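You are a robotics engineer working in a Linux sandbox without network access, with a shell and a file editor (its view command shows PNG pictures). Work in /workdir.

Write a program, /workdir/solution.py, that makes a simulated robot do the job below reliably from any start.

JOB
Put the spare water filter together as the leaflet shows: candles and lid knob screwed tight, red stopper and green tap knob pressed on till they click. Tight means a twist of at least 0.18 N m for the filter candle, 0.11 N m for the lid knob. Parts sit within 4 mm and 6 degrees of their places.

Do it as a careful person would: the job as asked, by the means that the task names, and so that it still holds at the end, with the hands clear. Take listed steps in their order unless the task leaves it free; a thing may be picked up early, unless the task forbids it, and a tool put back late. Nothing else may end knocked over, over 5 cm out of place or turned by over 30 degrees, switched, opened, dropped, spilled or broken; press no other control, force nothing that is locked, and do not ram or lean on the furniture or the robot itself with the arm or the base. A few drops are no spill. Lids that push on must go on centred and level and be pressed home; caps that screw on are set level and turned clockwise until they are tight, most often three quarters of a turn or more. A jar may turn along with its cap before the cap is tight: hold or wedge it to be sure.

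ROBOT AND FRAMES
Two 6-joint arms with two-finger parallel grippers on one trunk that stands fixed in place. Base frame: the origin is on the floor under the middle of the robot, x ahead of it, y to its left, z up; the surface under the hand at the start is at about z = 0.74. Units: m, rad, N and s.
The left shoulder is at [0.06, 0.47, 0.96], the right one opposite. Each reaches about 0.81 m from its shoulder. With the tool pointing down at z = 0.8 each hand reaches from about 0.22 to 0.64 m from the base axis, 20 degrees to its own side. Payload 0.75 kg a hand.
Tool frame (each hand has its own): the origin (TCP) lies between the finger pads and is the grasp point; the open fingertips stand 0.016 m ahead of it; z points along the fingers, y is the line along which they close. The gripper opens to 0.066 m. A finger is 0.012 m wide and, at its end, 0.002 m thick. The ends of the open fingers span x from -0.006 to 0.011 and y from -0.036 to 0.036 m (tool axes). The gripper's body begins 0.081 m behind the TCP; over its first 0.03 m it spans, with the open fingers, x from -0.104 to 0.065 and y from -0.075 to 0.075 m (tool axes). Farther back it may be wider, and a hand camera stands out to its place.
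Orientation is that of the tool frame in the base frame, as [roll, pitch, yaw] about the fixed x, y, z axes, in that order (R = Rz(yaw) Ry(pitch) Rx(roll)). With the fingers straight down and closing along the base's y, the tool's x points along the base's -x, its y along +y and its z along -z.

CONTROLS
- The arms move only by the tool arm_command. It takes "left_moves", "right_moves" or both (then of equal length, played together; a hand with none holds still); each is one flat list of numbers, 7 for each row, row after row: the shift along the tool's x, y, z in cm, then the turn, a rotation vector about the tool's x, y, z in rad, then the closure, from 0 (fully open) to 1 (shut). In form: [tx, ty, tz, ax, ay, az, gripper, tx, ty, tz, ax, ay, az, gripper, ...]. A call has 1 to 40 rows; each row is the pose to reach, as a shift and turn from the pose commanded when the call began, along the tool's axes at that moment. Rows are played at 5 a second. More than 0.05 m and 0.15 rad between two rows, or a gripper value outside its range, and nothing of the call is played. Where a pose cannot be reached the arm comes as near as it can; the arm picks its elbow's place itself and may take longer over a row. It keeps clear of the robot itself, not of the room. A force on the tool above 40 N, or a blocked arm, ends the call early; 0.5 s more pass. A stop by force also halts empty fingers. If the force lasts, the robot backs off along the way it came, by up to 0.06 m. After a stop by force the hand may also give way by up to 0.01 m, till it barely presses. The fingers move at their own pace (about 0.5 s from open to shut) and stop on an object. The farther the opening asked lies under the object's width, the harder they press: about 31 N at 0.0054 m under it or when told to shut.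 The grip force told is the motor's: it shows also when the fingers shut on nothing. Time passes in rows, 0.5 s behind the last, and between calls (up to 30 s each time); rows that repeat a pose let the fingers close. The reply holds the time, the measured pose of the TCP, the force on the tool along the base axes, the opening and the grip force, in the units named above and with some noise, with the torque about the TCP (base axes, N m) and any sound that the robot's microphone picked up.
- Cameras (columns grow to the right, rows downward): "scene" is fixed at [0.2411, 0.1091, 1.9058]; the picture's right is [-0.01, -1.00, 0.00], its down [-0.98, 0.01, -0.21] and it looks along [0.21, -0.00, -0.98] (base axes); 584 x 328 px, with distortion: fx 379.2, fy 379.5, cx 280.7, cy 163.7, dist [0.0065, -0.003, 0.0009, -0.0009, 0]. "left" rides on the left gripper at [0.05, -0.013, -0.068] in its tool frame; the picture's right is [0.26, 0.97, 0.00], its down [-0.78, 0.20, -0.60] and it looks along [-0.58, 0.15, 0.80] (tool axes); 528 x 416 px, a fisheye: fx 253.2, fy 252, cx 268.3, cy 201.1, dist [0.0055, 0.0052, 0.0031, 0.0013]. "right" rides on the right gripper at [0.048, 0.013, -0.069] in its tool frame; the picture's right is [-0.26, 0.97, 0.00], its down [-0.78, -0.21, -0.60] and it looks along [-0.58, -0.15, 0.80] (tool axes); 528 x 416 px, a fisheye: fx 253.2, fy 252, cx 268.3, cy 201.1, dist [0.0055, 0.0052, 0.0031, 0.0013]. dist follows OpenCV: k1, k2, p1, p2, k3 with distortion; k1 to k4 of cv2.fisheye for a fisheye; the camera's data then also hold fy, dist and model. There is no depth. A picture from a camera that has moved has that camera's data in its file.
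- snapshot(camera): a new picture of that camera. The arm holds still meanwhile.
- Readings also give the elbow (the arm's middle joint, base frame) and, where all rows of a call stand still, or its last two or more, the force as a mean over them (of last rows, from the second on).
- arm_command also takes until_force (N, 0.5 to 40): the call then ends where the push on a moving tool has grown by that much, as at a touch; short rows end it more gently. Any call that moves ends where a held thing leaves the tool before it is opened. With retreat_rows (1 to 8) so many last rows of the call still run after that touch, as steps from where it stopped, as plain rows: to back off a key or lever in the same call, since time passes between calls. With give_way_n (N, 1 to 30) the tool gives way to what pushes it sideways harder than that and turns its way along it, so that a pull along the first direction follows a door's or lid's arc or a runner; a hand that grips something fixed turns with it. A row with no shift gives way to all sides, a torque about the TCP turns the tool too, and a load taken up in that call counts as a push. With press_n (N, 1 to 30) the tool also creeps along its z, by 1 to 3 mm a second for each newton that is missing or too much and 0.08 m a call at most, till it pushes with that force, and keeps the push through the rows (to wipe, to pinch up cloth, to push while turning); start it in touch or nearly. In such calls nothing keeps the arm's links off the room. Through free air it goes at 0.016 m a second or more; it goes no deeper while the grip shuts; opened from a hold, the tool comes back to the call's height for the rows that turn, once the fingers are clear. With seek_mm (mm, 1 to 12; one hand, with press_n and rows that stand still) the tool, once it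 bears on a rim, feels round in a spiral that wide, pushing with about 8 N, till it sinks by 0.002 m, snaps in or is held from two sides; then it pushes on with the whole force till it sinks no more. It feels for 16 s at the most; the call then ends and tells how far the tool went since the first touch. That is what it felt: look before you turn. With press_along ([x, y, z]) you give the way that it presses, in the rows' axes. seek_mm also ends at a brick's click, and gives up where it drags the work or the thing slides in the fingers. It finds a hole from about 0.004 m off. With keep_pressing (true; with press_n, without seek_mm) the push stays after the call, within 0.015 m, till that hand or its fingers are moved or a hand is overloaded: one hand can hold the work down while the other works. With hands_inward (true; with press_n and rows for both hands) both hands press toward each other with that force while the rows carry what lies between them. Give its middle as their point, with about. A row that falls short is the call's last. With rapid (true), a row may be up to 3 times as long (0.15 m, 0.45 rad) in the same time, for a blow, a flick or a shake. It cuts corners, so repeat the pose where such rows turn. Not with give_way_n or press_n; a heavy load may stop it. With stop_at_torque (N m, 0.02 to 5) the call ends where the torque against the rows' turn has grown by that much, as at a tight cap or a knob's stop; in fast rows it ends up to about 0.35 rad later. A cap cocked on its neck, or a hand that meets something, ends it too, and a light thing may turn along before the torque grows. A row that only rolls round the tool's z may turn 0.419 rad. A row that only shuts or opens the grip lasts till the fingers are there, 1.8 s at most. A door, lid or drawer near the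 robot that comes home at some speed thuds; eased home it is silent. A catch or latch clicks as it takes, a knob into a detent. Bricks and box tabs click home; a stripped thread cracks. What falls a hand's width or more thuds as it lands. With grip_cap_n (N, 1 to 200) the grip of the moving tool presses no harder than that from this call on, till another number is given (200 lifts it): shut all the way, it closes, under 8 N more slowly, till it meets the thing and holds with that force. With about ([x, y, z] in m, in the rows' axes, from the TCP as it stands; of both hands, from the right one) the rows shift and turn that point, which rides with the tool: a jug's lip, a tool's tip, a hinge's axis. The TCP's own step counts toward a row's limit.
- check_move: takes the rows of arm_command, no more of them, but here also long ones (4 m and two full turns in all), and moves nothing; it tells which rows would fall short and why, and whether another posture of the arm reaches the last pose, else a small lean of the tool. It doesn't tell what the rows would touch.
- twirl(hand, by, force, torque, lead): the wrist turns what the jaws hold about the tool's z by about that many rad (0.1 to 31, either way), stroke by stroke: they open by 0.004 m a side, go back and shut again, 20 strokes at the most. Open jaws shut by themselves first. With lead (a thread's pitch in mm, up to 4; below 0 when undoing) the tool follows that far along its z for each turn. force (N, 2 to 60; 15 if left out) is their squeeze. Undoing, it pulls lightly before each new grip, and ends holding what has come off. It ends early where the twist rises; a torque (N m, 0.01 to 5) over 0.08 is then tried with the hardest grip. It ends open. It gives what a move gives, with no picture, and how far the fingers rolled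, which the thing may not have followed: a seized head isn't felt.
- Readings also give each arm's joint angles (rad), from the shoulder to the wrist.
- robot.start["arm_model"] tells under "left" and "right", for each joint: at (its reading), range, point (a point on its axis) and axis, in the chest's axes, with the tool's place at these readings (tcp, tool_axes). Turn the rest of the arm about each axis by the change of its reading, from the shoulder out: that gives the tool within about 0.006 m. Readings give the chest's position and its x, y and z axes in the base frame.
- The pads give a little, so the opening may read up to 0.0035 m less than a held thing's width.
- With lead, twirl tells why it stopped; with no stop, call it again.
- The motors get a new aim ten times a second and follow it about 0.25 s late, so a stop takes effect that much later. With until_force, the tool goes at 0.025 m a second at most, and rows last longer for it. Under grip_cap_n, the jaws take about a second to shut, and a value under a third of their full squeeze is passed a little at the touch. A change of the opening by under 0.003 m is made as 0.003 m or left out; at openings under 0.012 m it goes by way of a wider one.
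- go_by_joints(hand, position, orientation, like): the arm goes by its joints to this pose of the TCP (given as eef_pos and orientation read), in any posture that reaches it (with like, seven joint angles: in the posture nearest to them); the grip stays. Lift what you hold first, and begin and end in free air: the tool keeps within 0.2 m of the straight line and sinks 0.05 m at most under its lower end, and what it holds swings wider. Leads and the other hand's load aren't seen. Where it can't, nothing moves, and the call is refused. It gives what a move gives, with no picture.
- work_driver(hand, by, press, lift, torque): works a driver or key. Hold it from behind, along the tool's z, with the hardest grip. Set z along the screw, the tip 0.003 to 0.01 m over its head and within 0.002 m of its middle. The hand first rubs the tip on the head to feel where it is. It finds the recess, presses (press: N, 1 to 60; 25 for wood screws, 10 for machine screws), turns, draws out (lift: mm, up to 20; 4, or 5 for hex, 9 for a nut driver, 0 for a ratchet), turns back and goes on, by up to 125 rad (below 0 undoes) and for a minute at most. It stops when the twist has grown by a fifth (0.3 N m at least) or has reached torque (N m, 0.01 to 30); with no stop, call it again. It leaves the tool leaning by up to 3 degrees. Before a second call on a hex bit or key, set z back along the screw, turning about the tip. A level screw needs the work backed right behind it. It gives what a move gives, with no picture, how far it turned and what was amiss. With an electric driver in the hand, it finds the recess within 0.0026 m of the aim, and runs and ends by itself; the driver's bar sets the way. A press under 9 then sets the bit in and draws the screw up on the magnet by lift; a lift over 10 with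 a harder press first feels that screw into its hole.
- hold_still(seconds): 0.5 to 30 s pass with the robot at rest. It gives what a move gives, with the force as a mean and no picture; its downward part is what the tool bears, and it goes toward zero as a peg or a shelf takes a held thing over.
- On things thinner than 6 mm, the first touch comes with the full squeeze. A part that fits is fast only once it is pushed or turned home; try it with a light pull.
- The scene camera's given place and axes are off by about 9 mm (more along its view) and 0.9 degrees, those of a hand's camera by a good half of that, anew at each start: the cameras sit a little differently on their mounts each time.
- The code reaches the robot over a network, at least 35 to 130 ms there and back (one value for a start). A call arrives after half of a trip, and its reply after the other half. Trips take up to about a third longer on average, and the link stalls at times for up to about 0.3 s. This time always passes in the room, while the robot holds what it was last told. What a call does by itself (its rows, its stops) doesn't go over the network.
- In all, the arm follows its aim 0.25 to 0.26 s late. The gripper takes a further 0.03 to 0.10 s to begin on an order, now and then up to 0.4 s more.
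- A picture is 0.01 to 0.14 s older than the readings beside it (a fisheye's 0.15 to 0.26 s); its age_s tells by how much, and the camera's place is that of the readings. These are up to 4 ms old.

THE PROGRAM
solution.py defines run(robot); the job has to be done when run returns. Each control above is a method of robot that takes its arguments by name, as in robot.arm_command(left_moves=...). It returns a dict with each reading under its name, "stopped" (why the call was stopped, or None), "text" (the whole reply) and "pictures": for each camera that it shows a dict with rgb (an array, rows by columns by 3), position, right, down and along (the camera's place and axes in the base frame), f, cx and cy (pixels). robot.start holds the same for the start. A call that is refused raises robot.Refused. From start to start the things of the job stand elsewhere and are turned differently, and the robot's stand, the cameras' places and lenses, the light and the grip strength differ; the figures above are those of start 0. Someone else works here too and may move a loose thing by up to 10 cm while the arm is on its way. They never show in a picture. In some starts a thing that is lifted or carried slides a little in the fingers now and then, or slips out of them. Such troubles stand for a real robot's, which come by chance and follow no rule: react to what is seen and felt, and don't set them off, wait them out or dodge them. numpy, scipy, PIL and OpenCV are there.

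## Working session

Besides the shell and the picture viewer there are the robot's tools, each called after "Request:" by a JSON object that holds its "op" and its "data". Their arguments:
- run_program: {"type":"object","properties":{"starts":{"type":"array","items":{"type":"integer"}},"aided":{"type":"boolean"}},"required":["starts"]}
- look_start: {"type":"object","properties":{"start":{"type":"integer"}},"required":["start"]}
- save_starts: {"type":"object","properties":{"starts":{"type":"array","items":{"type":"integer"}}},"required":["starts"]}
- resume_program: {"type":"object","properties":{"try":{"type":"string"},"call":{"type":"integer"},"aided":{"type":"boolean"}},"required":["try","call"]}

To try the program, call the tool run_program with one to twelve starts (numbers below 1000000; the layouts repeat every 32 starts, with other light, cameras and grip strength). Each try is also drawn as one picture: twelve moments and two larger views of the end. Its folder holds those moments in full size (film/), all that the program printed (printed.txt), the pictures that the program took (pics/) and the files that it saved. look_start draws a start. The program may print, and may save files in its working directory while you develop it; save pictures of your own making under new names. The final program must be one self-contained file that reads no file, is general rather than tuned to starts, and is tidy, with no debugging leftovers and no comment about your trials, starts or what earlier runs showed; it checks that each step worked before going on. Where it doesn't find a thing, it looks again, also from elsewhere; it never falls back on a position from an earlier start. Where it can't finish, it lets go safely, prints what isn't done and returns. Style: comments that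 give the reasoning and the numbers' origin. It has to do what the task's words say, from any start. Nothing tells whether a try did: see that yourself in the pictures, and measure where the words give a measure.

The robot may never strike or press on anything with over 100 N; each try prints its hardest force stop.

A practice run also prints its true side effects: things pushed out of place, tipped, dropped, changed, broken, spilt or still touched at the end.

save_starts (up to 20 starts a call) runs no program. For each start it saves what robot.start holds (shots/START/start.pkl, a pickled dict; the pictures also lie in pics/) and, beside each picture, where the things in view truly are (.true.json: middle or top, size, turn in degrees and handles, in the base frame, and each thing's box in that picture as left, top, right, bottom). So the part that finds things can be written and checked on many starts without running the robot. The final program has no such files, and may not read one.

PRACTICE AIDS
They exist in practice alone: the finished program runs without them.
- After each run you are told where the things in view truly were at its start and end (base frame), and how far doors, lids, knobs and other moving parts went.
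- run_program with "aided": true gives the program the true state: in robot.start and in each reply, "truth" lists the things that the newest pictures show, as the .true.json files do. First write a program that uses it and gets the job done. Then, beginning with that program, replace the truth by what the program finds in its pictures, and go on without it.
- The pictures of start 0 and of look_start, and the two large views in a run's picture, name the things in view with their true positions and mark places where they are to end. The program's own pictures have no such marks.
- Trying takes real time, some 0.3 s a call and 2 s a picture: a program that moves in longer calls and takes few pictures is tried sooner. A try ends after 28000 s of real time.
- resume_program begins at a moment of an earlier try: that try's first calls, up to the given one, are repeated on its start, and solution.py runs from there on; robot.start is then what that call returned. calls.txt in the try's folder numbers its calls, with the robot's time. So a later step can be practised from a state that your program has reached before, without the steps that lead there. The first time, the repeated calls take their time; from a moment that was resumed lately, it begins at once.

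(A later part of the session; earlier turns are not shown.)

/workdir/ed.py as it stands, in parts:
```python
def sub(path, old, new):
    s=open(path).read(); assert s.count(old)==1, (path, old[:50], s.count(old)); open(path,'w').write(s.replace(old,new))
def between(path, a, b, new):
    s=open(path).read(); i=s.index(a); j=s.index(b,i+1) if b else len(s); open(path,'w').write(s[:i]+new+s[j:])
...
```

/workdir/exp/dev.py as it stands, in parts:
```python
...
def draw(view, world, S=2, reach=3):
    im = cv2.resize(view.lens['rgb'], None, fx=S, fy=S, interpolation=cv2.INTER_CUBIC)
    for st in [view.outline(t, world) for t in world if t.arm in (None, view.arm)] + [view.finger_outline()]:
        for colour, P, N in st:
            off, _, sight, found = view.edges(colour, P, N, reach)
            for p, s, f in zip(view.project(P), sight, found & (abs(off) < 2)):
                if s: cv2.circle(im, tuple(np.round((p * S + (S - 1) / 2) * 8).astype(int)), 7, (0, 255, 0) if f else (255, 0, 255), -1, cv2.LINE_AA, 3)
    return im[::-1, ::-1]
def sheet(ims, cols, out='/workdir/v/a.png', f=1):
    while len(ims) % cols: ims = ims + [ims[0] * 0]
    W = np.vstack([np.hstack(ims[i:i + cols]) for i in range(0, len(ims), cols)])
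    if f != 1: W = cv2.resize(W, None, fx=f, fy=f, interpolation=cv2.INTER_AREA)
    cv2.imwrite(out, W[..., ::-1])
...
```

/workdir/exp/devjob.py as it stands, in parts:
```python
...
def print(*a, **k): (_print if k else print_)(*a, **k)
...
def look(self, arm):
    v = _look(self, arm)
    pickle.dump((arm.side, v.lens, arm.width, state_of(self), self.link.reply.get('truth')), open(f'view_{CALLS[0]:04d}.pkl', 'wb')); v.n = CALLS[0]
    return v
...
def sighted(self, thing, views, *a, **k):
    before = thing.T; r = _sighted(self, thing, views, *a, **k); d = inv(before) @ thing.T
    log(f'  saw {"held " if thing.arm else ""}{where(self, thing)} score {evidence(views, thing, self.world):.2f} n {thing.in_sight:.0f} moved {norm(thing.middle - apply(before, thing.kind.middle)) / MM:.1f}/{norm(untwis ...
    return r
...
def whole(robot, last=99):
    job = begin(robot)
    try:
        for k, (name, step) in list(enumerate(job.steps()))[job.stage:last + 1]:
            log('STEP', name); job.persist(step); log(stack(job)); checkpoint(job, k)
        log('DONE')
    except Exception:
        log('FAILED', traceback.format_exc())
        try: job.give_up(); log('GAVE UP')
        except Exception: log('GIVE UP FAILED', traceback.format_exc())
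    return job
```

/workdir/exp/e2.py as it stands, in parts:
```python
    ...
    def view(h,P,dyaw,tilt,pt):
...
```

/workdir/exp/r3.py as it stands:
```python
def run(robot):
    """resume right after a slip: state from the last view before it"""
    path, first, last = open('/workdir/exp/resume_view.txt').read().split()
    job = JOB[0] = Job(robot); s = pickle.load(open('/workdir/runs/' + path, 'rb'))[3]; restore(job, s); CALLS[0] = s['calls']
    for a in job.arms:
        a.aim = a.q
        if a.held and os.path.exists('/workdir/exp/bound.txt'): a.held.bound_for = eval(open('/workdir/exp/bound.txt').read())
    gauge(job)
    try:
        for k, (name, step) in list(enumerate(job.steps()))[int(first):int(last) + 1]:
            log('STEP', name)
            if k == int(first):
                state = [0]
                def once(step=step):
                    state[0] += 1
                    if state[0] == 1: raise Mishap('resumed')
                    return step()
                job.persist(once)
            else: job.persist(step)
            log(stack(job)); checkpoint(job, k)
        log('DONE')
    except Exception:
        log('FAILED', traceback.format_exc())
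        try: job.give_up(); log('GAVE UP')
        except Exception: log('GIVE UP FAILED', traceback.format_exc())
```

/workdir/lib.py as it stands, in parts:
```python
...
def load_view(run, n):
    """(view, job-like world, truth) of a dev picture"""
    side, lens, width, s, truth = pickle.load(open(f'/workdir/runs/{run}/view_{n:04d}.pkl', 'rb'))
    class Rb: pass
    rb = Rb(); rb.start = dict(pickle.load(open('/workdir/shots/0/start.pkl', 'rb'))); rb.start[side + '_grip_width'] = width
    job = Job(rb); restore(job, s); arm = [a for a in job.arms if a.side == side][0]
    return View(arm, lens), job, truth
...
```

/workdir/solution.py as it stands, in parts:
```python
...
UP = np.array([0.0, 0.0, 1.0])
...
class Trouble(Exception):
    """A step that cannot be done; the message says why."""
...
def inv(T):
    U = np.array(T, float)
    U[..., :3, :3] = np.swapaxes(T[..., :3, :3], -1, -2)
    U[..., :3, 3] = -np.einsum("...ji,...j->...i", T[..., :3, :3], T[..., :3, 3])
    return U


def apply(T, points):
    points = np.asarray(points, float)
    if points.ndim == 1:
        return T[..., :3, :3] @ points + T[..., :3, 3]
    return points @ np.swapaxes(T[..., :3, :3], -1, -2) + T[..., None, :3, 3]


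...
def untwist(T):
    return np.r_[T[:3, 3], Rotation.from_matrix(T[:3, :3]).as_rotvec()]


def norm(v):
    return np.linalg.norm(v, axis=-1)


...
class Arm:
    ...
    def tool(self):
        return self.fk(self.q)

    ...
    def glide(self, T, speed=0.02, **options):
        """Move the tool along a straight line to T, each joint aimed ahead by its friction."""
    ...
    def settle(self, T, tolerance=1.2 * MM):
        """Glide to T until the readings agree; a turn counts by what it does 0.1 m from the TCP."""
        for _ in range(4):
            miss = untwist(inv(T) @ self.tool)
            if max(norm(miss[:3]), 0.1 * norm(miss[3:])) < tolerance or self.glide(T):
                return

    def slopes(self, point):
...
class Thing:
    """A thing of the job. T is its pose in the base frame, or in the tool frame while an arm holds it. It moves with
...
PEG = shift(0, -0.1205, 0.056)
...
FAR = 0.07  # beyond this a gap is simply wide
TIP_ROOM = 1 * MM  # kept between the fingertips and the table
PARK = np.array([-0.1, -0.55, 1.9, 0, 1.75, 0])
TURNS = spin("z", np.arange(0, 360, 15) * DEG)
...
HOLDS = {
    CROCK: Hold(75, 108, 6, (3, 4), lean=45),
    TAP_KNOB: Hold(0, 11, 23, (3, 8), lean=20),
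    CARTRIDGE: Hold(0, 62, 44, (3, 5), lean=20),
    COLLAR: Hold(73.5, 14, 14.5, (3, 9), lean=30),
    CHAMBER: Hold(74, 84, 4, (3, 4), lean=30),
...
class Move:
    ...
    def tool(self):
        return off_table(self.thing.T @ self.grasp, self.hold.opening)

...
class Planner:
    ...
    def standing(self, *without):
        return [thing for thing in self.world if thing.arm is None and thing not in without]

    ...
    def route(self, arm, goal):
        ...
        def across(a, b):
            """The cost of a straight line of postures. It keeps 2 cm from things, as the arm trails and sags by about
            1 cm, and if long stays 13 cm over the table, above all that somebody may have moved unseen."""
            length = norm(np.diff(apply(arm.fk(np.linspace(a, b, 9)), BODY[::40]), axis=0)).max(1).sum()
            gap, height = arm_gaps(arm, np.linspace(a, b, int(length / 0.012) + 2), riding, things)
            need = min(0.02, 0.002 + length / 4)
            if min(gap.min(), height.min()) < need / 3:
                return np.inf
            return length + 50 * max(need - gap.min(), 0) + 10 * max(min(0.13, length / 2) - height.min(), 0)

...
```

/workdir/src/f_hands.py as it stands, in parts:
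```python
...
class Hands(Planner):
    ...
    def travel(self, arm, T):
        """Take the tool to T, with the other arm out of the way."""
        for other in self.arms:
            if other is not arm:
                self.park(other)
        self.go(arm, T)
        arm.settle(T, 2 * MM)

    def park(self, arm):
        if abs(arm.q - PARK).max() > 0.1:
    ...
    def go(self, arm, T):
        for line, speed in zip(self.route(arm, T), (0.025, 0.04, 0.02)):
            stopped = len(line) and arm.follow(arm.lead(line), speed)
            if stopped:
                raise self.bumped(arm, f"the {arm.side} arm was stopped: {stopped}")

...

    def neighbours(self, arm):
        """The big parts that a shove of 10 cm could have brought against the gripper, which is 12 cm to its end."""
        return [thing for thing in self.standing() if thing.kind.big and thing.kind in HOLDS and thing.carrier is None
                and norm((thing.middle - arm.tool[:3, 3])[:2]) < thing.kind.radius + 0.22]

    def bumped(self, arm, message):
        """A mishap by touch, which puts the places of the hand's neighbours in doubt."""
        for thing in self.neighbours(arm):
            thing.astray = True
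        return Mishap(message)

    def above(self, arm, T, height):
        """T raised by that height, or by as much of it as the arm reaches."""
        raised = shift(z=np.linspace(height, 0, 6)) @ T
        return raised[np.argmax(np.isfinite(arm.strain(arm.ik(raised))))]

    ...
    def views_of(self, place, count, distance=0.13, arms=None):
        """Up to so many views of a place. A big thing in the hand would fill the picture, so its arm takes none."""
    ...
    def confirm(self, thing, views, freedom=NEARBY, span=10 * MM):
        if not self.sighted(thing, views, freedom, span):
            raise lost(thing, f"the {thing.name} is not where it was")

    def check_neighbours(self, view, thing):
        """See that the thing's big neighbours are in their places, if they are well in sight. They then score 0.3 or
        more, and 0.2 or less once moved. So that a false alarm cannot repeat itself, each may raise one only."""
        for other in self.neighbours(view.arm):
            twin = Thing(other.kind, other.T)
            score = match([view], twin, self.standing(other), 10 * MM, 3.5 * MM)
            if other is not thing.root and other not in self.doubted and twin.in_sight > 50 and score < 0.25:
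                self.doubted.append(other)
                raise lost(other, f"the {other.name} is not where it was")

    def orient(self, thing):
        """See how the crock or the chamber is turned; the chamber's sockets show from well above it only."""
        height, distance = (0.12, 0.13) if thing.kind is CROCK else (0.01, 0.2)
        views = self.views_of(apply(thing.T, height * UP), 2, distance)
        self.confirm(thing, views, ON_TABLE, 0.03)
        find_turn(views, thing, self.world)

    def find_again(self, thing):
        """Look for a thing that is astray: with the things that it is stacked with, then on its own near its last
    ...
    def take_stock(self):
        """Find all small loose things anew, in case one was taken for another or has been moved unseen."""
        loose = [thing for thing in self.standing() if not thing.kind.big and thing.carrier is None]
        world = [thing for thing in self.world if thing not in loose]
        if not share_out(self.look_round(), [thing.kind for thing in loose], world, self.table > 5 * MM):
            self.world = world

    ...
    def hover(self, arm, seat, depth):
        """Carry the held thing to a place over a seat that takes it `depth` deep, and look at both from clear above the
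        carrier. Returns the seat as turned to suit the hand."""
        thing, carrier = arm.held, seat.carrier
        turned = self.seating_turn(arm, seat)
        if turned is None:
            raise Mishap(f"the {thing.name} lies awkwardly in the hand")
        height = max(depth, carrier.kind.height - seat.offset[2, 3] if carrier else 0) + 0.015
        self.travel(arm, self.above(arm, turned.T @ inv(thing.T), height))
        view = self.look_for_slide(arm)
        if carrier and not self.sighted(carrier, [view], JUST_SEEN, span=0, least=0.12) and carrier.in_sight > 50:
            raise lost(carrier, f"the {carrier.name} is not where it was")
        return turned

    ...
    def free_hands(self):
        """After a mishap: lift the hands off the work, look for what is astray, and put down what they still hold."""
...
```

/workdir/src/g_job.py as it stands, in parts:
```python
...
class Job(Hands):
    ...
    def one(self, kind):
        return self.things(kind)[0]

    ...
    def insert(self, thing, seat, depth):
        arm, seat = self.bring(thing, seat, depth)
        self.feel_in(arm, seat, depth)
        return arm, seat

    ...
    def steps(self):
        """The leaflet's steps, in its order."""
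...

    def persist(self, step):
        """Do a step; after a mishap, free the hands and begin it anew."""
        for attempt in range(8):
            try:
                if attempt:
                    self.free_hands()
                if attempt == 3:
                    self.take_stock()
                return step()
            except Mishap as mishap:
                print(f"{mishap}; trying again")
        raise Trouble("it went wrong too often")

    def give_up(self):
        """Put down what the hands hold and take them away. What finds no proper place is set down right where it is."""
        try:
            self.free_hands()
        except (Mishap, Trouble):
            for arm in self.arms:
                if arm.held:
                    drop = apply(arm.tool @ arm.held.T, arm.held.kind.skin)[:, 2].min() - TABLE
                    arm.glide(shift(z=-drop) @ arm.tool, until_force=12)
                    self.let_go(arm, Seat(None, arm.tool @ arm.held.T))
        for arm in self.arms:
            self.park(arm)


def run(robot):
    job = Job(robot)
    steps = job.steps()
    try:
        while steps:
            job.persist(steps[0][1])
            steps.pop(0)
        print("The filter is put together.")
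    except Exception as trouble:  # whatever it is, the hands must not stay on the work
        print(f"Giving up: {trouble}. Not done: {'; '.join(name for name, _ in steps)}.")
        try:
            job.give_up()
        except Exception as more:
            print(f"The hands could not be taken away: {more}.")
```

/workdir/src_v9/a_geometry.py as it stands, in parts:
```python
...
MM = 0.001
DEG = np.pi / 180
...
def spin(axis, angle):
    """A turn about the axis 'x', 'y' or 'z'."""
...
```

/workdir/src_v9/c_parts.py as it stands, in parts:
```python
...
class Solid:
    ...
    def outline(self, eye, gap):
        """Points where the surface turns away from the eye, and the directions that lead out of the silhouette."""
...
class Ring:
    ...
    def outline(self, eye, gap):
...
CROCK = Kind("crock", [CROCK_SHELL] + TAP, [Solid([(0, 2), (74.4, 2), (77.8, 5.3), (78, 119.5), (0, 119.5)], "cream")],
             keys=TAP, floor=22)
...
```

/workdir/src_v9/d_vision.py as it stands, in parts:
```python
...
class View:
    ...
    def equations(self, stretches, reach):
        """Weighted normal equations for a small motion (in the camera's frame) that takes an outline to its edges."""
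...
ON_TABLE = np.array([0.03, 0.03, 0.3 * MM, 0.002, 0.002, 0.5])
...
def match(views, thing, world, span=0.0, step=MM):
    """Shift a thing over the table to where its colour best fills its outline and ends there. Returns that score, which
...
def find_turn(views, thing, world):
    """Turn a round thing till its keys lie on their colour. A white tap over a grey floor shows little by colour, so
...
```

View /workdir/runs/038_start153/film.png

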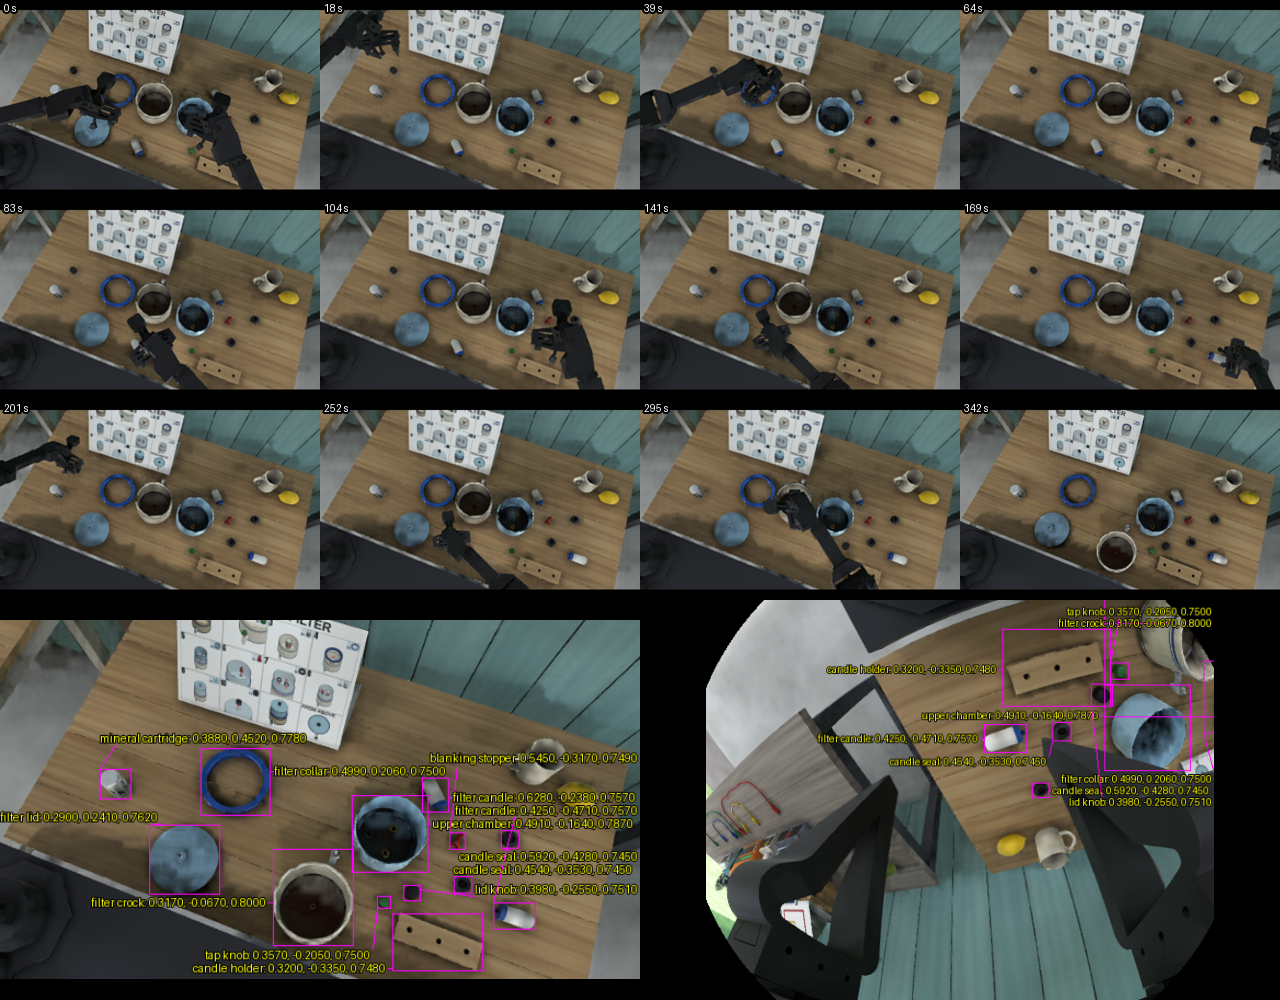

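```bash
cd /workdir && ls runs/038_start153 | grep view_02; cat > /tmp/t.py <<'E'
from lib import *
vs=[]
for n in sorted(int(f[-8:-4]) for f in glob.glob('runs/038_start153/view_02*.pkl')):
    v,job,tt=load_view('038_start153',n); vs.append(v)
c=job.one(CROCK); job.sighted(c,vs,ON_TABLE,0.03)
ims=[draw(v,[c],S=1.5) for v in vs]
T0=c.T; c.marks=CROCK.keys
for a in range(0,360,6):
    c.T=T0@spin('z',a*DEG); s=match(vs,c,job.world,step=2.5*MM)
    if s*c.in_sight>4 or a==0: print(a,round(s,2),round(c.in_sight), sum(v.equations(v.outline(c,job.world),2)[2] for v in vs))
c.T=T0; find_turn(vs,c,job.world)
ims+=[draw(v,[c],S=1.5) for v in vs]
sheet(ims,2)
E
python3 -c "import sys; sys.path.insert(0,'/workdir'); exec(open('/tmp/t.py').read())"
```

```text
view_0214.pkl
view_0217.pkl
0 0.0 0 [0. 0.]
114 0.09 48 [48.  3.]
144 0.16 38 [38. 11.]
186 0.17 48 [48. 17.]
192 0.13 50 [50.  4.]
222 0.16 29 [32.  8.]
```

View /workdir/v/a.png

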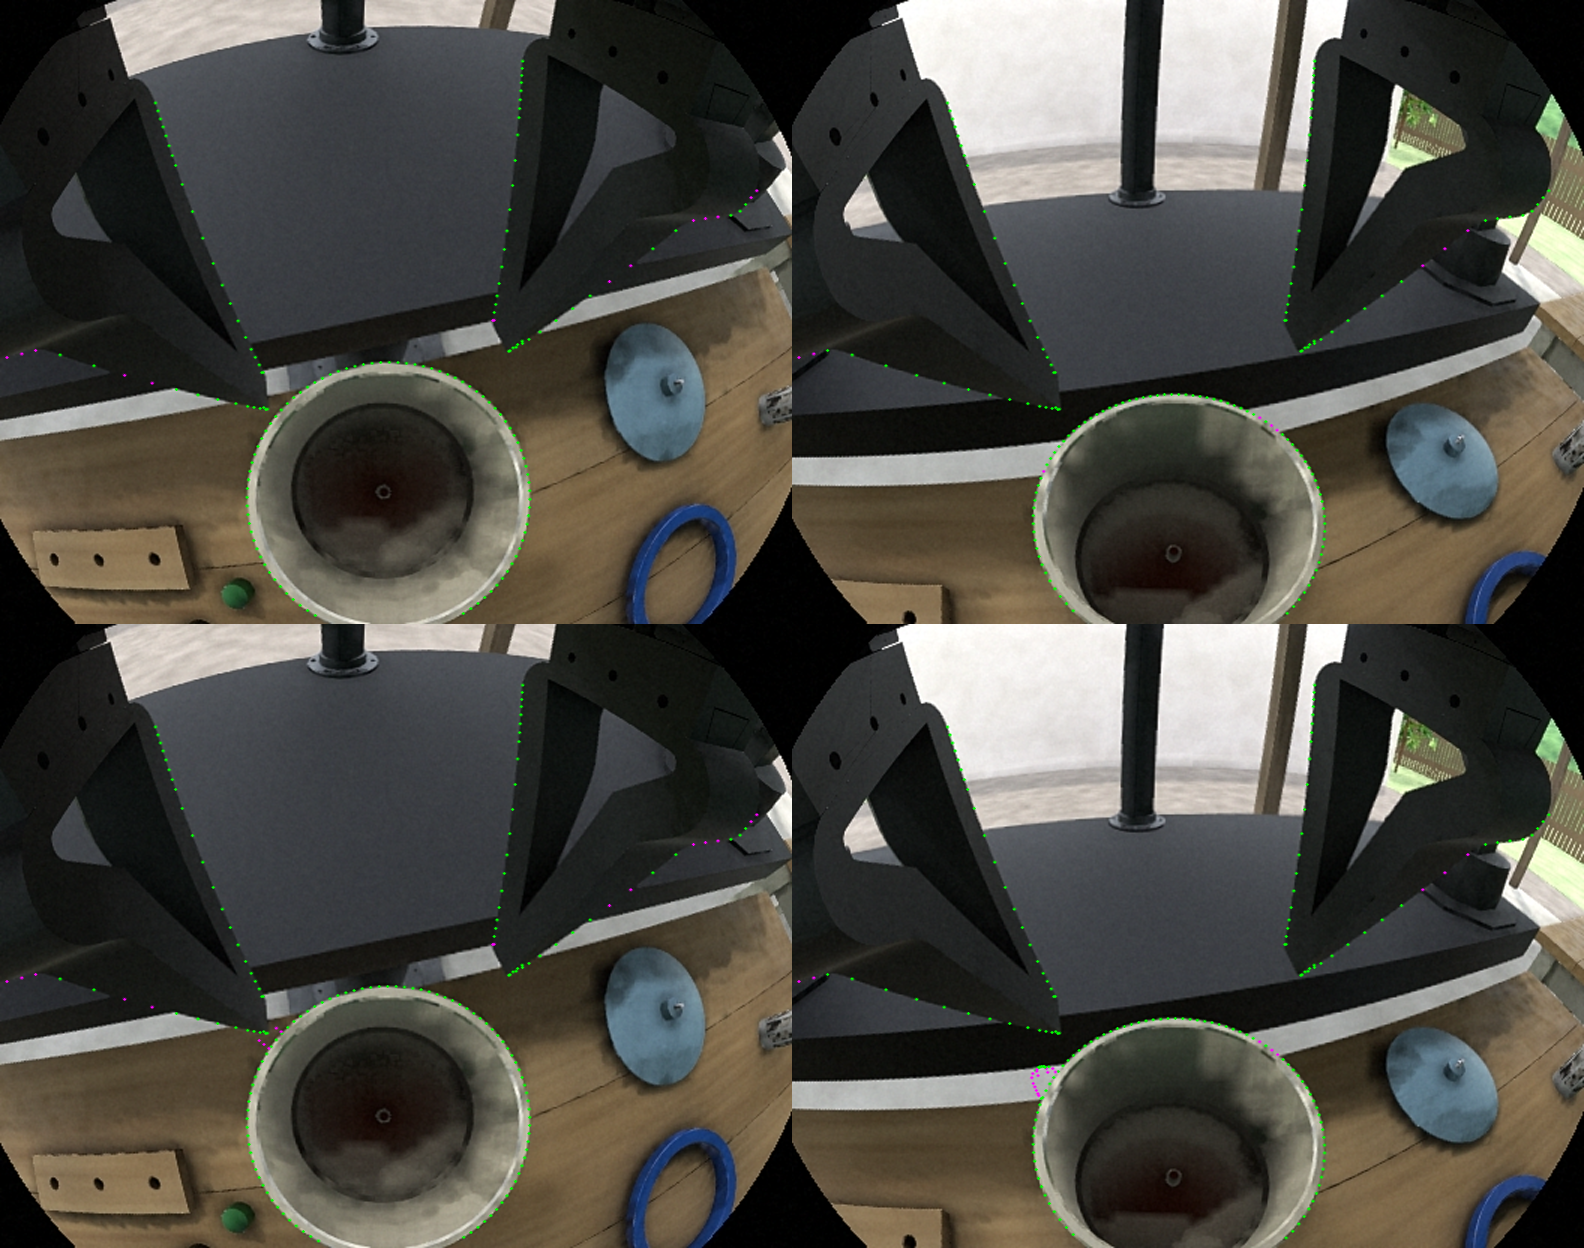

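```bash
cd /workdir && awk -F'[][]' '$2>=204 && $2<=410' runs/038_start163/log.txt | cut -c1-200
```

```text
[204]   saw crock 0.2 -0.1 0.1 yaw 0.8 score 0.88 n 244 moved 5.6/2.1
[204] STACK [297. -70.] 83.0 t0 
[204] CHECKPOINT 1 t=315 real=325 in calls=298 cpu=28 mem=363
[204] STEP press the tap knob on
[204]  next_move upper chamber right lean 0 cost 0.6 from [ 0.493 -0.248] -> None [ 0.52 -0.06  0.74]
[206]    MOVED filter crock [ 0.323 -0.073  0.8  ] [ 0.406 -0.058  0.8  ] hands [0.65 0.18]
[211]   saw upper chamber 0.2 -0.0 1.2 yaw 91.0 score 0.84 n 79 moved 0.7/0.2
[220]  lower -0.2 F 0
[222]  close upper chamber w 3.7 relax moved [-0.4 -0.5 -0.2] close moved [-0.   0.5  0.1] F 1
[222]  grasp upper chamber width 3.7 tool miss [-0.2 -0.4 -0.3]
[225]   saw held upper chamber 0.1 0.3 1.9 yaw 90.8 tilt 2/1 score 0.65 n 49 moved 0.1/1.1
[230]    >> arm_command {} stops so far: 1 | stopped in row 2 (right hand): the arm was blocked
[230]    MOVED filter crock [ 0.406 -0.057  0.8  ] [ 0.363 -0.044  0.8  ] hands [0.63 0.21]
[232]   saw held upper chamber 17.1 -2.9 -18.6 yaw 95.2 tilt 1/45 score 0.29 n 52 moved 0.7/1.0
[238]  lower 18.7 F 12 held upper chamber 10.0 -3.0 -12.9 yaw 98.3 tilt 3/40 | 
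[238] MISHAP something is under the upper chamber; trying again
[263]   saw crock -26.5 -31.2 -1.2 yaw -104.5 score 0.78 n 373 moved 0.8/0.4
[270]   saw crock -25.4 -31.2 -0.7 yaw -102.0 score 0.88 n 189 moved 1.3/2.4
[270]  find_again crock -0.5 0.8 -0.9 yaw 0.4
[272]   saw held upper chamber 13.3 -2.9 -2.7 yaw 95.5 tilt 1/24 score 0.28 n 45 moved 1.7/6.6
[281]   saw held upper chamber 9.4 -3.9 -6.9 yaw 99.0 tilt 3/29 score 0.14 n 47 moved 2.9/2.4
[284]  lower 9.4 F 21 held upper chamber 15.8 -5.7 -15.1 yaw 91.3 tilt 0/25 | 
[284] MISHAP something is under the upper chamber; trying again
[288]   saw held upper chamber 7.4 -1.7 1.7 yaw 96.4 tilt 4/20 score 0.24 n 45 moved 1.9/2.4
[294]   saw held upper chamber 5.4 -2.3 -2.8 yaw 97.0 tilt 11/16 score 0.49 n 46 moved 2.2/10.9
[299]  lower 3.6 F 12 held upper chamber -1.3 -3.1 -1.9 yaw 97.0 tilt 0/2 | 
[302]  let_go upper chamber -1.5 -2.8 0.5 yaw 98.0 
[302]  drag_leg right [-0.0399 -0.0165  0.    ]
[308]   saw crock -0.1 0.4 0.5 yaw 0.8 score 0.88 n 153 moved 1.5/0.5
[316]  lower -0.8 F 1
[318]  close crock w 5.8 relax moved [-0.1  0.  -0.1] close moved [ 0.9  0.  -0.1] F 2
[318]  grasp crock width 5.8 tool miss [ 0.6 -0.6 -1. ]
[328]  haul crock -0.4 1.0 0.4 yaw 1.8
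[336]   saw crock -0.6 -0.8 0.0 yaw 0.9 score 0.88 n 165 moved 1.9/0.9
[336]  drag_leg right [ 0.0152 -0.0026  0.    ]
[341]   saw crock -0.9 -0.8 -1.4 yaw 1.1 score 0.75 n 117 moved 1.2/0.6
[349]  lower -0.5 F 2
[351]  close crock w 6.1 relax moved [-0.1 -0.  -0.1] close moved [-0.2 -0.2  0.1] F -0
[351]  grasp crock width 6.1 tool miss [-0.2 -0.7 -0.6]
[360]  haul crock 0.3 -0.9 -1.6 yaw -0.4
[371]   saw crock -0.5 -0.2 -1.1 yaw 0.9 score 0.83 n 243 moved 1.2/1.3
[371]  drag_leg left [-0.0109  0.0106  0.    ]
[379]   saw crock -0.6 -0.1 -0.0 yaw 0.9 score 0.74 n 41 moved 0.7/0.2
[389]  lower 0.2 F 2
[391]  close crock w 6.5 relax moved [0.3 0.2 0. ] close moved [-0.6  0.1 -0. ] F 1
[391]  grasp crock width 6.5 tool miss [-0.3 -0.2  0.2]
[400]  haul crock -0.4 -0.4 -0.1 yaw -0.6
[409]   saw crock -0.6 -0.2 -0.4 yaw -0.7 score 0.85 n 200 moved 0.4/0.1
[409]  next_move tap knob right lean 10 cost 0.6 from [ 0.373 -0.177] -> crock [ 0.42  -0.033  0.796]
```

```bash
cd /workdir && cat > /tmp/e.py <<'E'
from ed import *
between(H, '''    def orient(self, thing):''', '''        self.confirm(thing, views, ON_TABLE, 0.03)''', '''    def orient(self, thing):
        """See how the crock or the chamber is turned. The crock's rim hides its tap from above, so it is looked at from
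        four sides; the chamber's sockets show from well above it only."""
        if thing.kind is CROCK:
            views = [view for place in apply(thing.T @ TURNS[::6], PEG[:3, 3]) for view in self.views_of(place, 1)]
        else:
            views = self.views_of(apply(thing.T, 0.01 * UP), 2, 0.2)
''')
sub(H, '''        self.go(arm, T)
        arm.settle(T, 2 * MM)
''', '''        self.go(arm, T)
        if arm.settle(T, 2 * MM):
            raise self.bumped(arm, f"the {arm.side} arm met something")
''')
sub(B, '''        """Glide to T until the readings agree; a turn counts by what it does 0.1 m from the TCP."""
        for _ in range(4):
            miss = untwist(inv(T) @ self.tool)
            if max(norm(miss[:3]), 0.1 * norm(miss[3:])) < tolerance or self.glide(T):
                return
''', '''        """Glide to T until the readings agree; a turn counts by what it does 0.1 m from the TCP. Returns whether the
        arm was stopped."""
        for _ in range(4):
            miss = untwist(inv(T) @ self.tool)
            if max(norm(miss[:3]), 0.1 * norm(miss[3:])) > tolerance and self.glide(T):
                return True
        return False
''')
sub(H, '''    def neighbours(self, arm):
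        """The big parts that a shove of 10 cm could have brought against the gripper, which is 12 cm to its end."""
        return [thing for thing in self.standing() if thing.kind.big and thing.kind in HOLDS and thing.carrier is None
                and norm((thing.middle - arm.tool[:3, 3])[:2]) < thing.kind.radius + 0.22]
''', '''    def big_parts(self):
        return [thing for thing in self.standing() if thing.kind.big and thing.kind in HOLDS and thing.carrier is None]

    def neighbours(self, tool):
        """The big parts that a shove of 10 cm could have brought against the gripper, which stands out by 12 cm."""
        return [thing for thing in self.big_parts() if norm((thing.middle - tool[:3, 3])[:2]) < thing.kind.radius + 0.22]
''')
sub(H, '''        for thing in self.neighbours(arm):
''', '''        for thing in self.neighbours(arm.tool):
''')
sub(H, '''        for other in self.neighbours(view.arm):
            twin = Thing(other.kind, other.T)
            score = match([view], twin, self.standing(other), 10 * MM, 3.5 * MM)
''', '''        for other in self.neighbours(view.arm.tool):
            twin = Thing(other.kind, other.T)
            score = match([view], twin, [rest for rest in self.world if rest is not other], 10 * MM, 3.5 * MM)
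''')
sub(H, '''        """Find all small loose things anew, in case one was taken for another or has been moved unseen."""
''', '''        """Find all loose parts anew, in case one was taken for another or has been moved unseen."""
        for thing in self.big_parts():
            self.find_again(thing)
''')
sub(H, '''        height = max(depth, carrier.kind.height - seat.offset[2, 3] if carrier else 0) + 0.015
        self.travel(arm, self.above(arm, turned.T @ inv(thing.T), height))
''', '''        tool = turned.T @ inv(thing.T)
        if carrier is None and self.neighbours(tool):
            self.travel(arm, self.above(arm, tool, OVERHEAD))
            self.check_neighbours(self.look(arm), thing)
        height = max(depth, carrier.kind.height - seat.offset[2, 3] if carrier else 0) + 0.015
        self.travel(arm, self.above(arm, tool, height))
''')
sub(P, '''TIP_ROOM = 1 * MM''', '''OVERHEAD = 0.13  # a height over the table that clears all that somebody may have moved unseen; the crock is tallest
TIP_ROOM = 1 * MM''')
sub(P, '''1 cm, and if long stays 13 cm over the table, above all that somebody may have moved unseen."""''', '''1 cm, and if long stays OVERHEAD."""''')
sub(P, '''min(0.13, length / 2)''', '''min(OVERHEAD, length / 2)''')
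between(J, '''    def persist(self, step):''', '''    def give_up(self):''', '''    def persist(self, name, step):
        """Do a step; after a mishap, free the hands and begin it anew. Three mishaps, or seeing no way on, suggest that
        something is not as it is believed to be, so then stock is taken first."""
        setbacks = 0
        while setbacks < 8:
            try:
                if setbacks:
                    self.free_hands()
                if setbacks == 3:
                    self.take_stock()
                return step()
            except (Mishap, Trouble) as setback:
                if isinstance(setback, Trouble) and setbacks >= 3:
                    raise
                setbacks = 3 if isinstance(setback, Trouble) else setbacks + 1
                print(f"Setback in the step '{name}': {setback}.")
        raise Trouble("it went wrong too often")

''')
sub(J, '''job.persist(steps[0][1])''', '''job.persist(*steps[0])''')
E
PYTHONPATH=/workdir python3 /tmp/e.py; cat ed.py; grep -n "def orient" -A12 src/f_hands.py; grep -n "def persist" -B2 -A22 src/g_job.py; sed -i 's/job.persist(step)/job.persist(name, step)/; s/job.persist(once)/job.persist(name, once)/' exp/devjob.py exp/r3.py; ./mk.sh && python3 exp/lint.py && awk 'length>120' solution.py
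```

```text
def sub(path, old, new):
    s=open(path).read(); assert s.count(old)==1, (path, old[:50], s.count(old)); open(path,'w').write(s.replace(old,new))
def between(path, a, b, new):
    s=open(path).read(); i=s.index(a); j=s.index(b,i+1) if b else len(s); open(path,'w').write(s[:i]+new+s[j:])
A,B,C,D,P,H,J=['/workdir/src/'+n+'.py' for n in ('a_geometry','b_arm','c_parts','d_vision','e_plan','f_hands','g_job')]
180:    def orient(self, thing):
181-        """See how the crock or the chamber is turned. The crock's rim hides its tap from above, so it is looked at from
182-        four sides; the chamber's sockets show from well above it only."""
183-        if thing.kind is CROCK:
184-            views = [view for place in apply(thing.T @ TURNS[::6], PEG[:3, 3]) for view in self.views_of(place, 1)]
185-        else:
186-            views = self.views_of(apply(thing.T, 0.01 * UP), 2, 0.2)
187-        self.confirm(thing, views, ON_TABLE, 0.03)
188-        find_turn(views, thing, self.world)
189-
190-    def find_again(self, thing):
191-        """Look for a thing that is astray: with the things that it is stacked with, then on its own near its last
192-        place, and unless it is plain to see there, all over the table."""
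207-                ("take the hands away", lambda: [self.park(arm) for arm in self.arms])]
208-
209:    def persist(self, name, step):
210-        """Do a step; after a mishap, free the hands and begin it anew. Three mishaps, or seeing no way on, suggest that
211-        something is not as it is believed to be, so then stock is taken first."""
212-        setbacks = 0
213-        while setbacks < 8:
214-            try:
215-                if setbacks:
216-                    self.free_hands()
217-                if setbacks == 3:
218-                    self.take_stock()
219-                return step()
220-            except (Mishap, Trouble) as setback:
221-                if isinstance(setback, Trouble) and setbacks >= 3:
222-                    raise
223-                setbacks = 3 if isinstance(setback, Trouble) else setbacks + 1
224-                print(f"Setback in the step '{name}': {setback}.")
225-        raise Trouble("it went wrong too often")
226-
227-    def give_up(self):
228-        """Put down what the hands hold and take them away. What finds no proper place is set down right where it is."""
229-        try:
230-            self.free_hands()
231-        except (Mishap, Trouble):
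undefined []
unused ['_'] []
outline {'gap'}
2435 lines
        return [thing for thing in self.big_parts() if norm((thing.middle - tool[:3, 3])[:2]) < thing.kind.radius + 0.22]
```

```bash
cd /workdir && grep -n "big_parts" src/*.py && awk 'length>120 {print FILENAME": "FNR": "$0}' src/*.py; cat mk.sh; ls src; wc -l src/*.py
```

```text
src/f_hands.py:85:    def big_parts(self):
src/f_hands.py:90:        return [thing for thing in self.big_parts() if norm((thing.middle - tool[:3, 3])[:2]) < thing.kind.radius + 0.22]
src/f_hands.py:241:        for thing in self.big_parts():
src/f_hands.py: 90:         return [thing for thing in self.big_parts() if norm((thing.middle - tool[:3, 3])[:2]) < thing.kind.radius + 0.22]
#!/bin/bash
# mk.sh exp/eN.py : dev build ; mk.sh : final build
cd /workdir; if [ -n "$1" ]; then cat src/*.py exp/dev.py exp/devjob.py "$1" > solution.py; else cat src/*.py > solution.py; fi; python3 -m py_compile solution.py
a_geometry.py
b_arm.py
c_parts.py
d_vision.py
e_plan.py
f_hands.py
g_job.py
    99 src/a_geometry.py
   266 src/b_arm.py
   280 src/c_parts.py
   503 src/d_vision.py
   502 src/e_plan.py
   530 src/f_hands.py
   254 src/g_job.py
  2434 total
```

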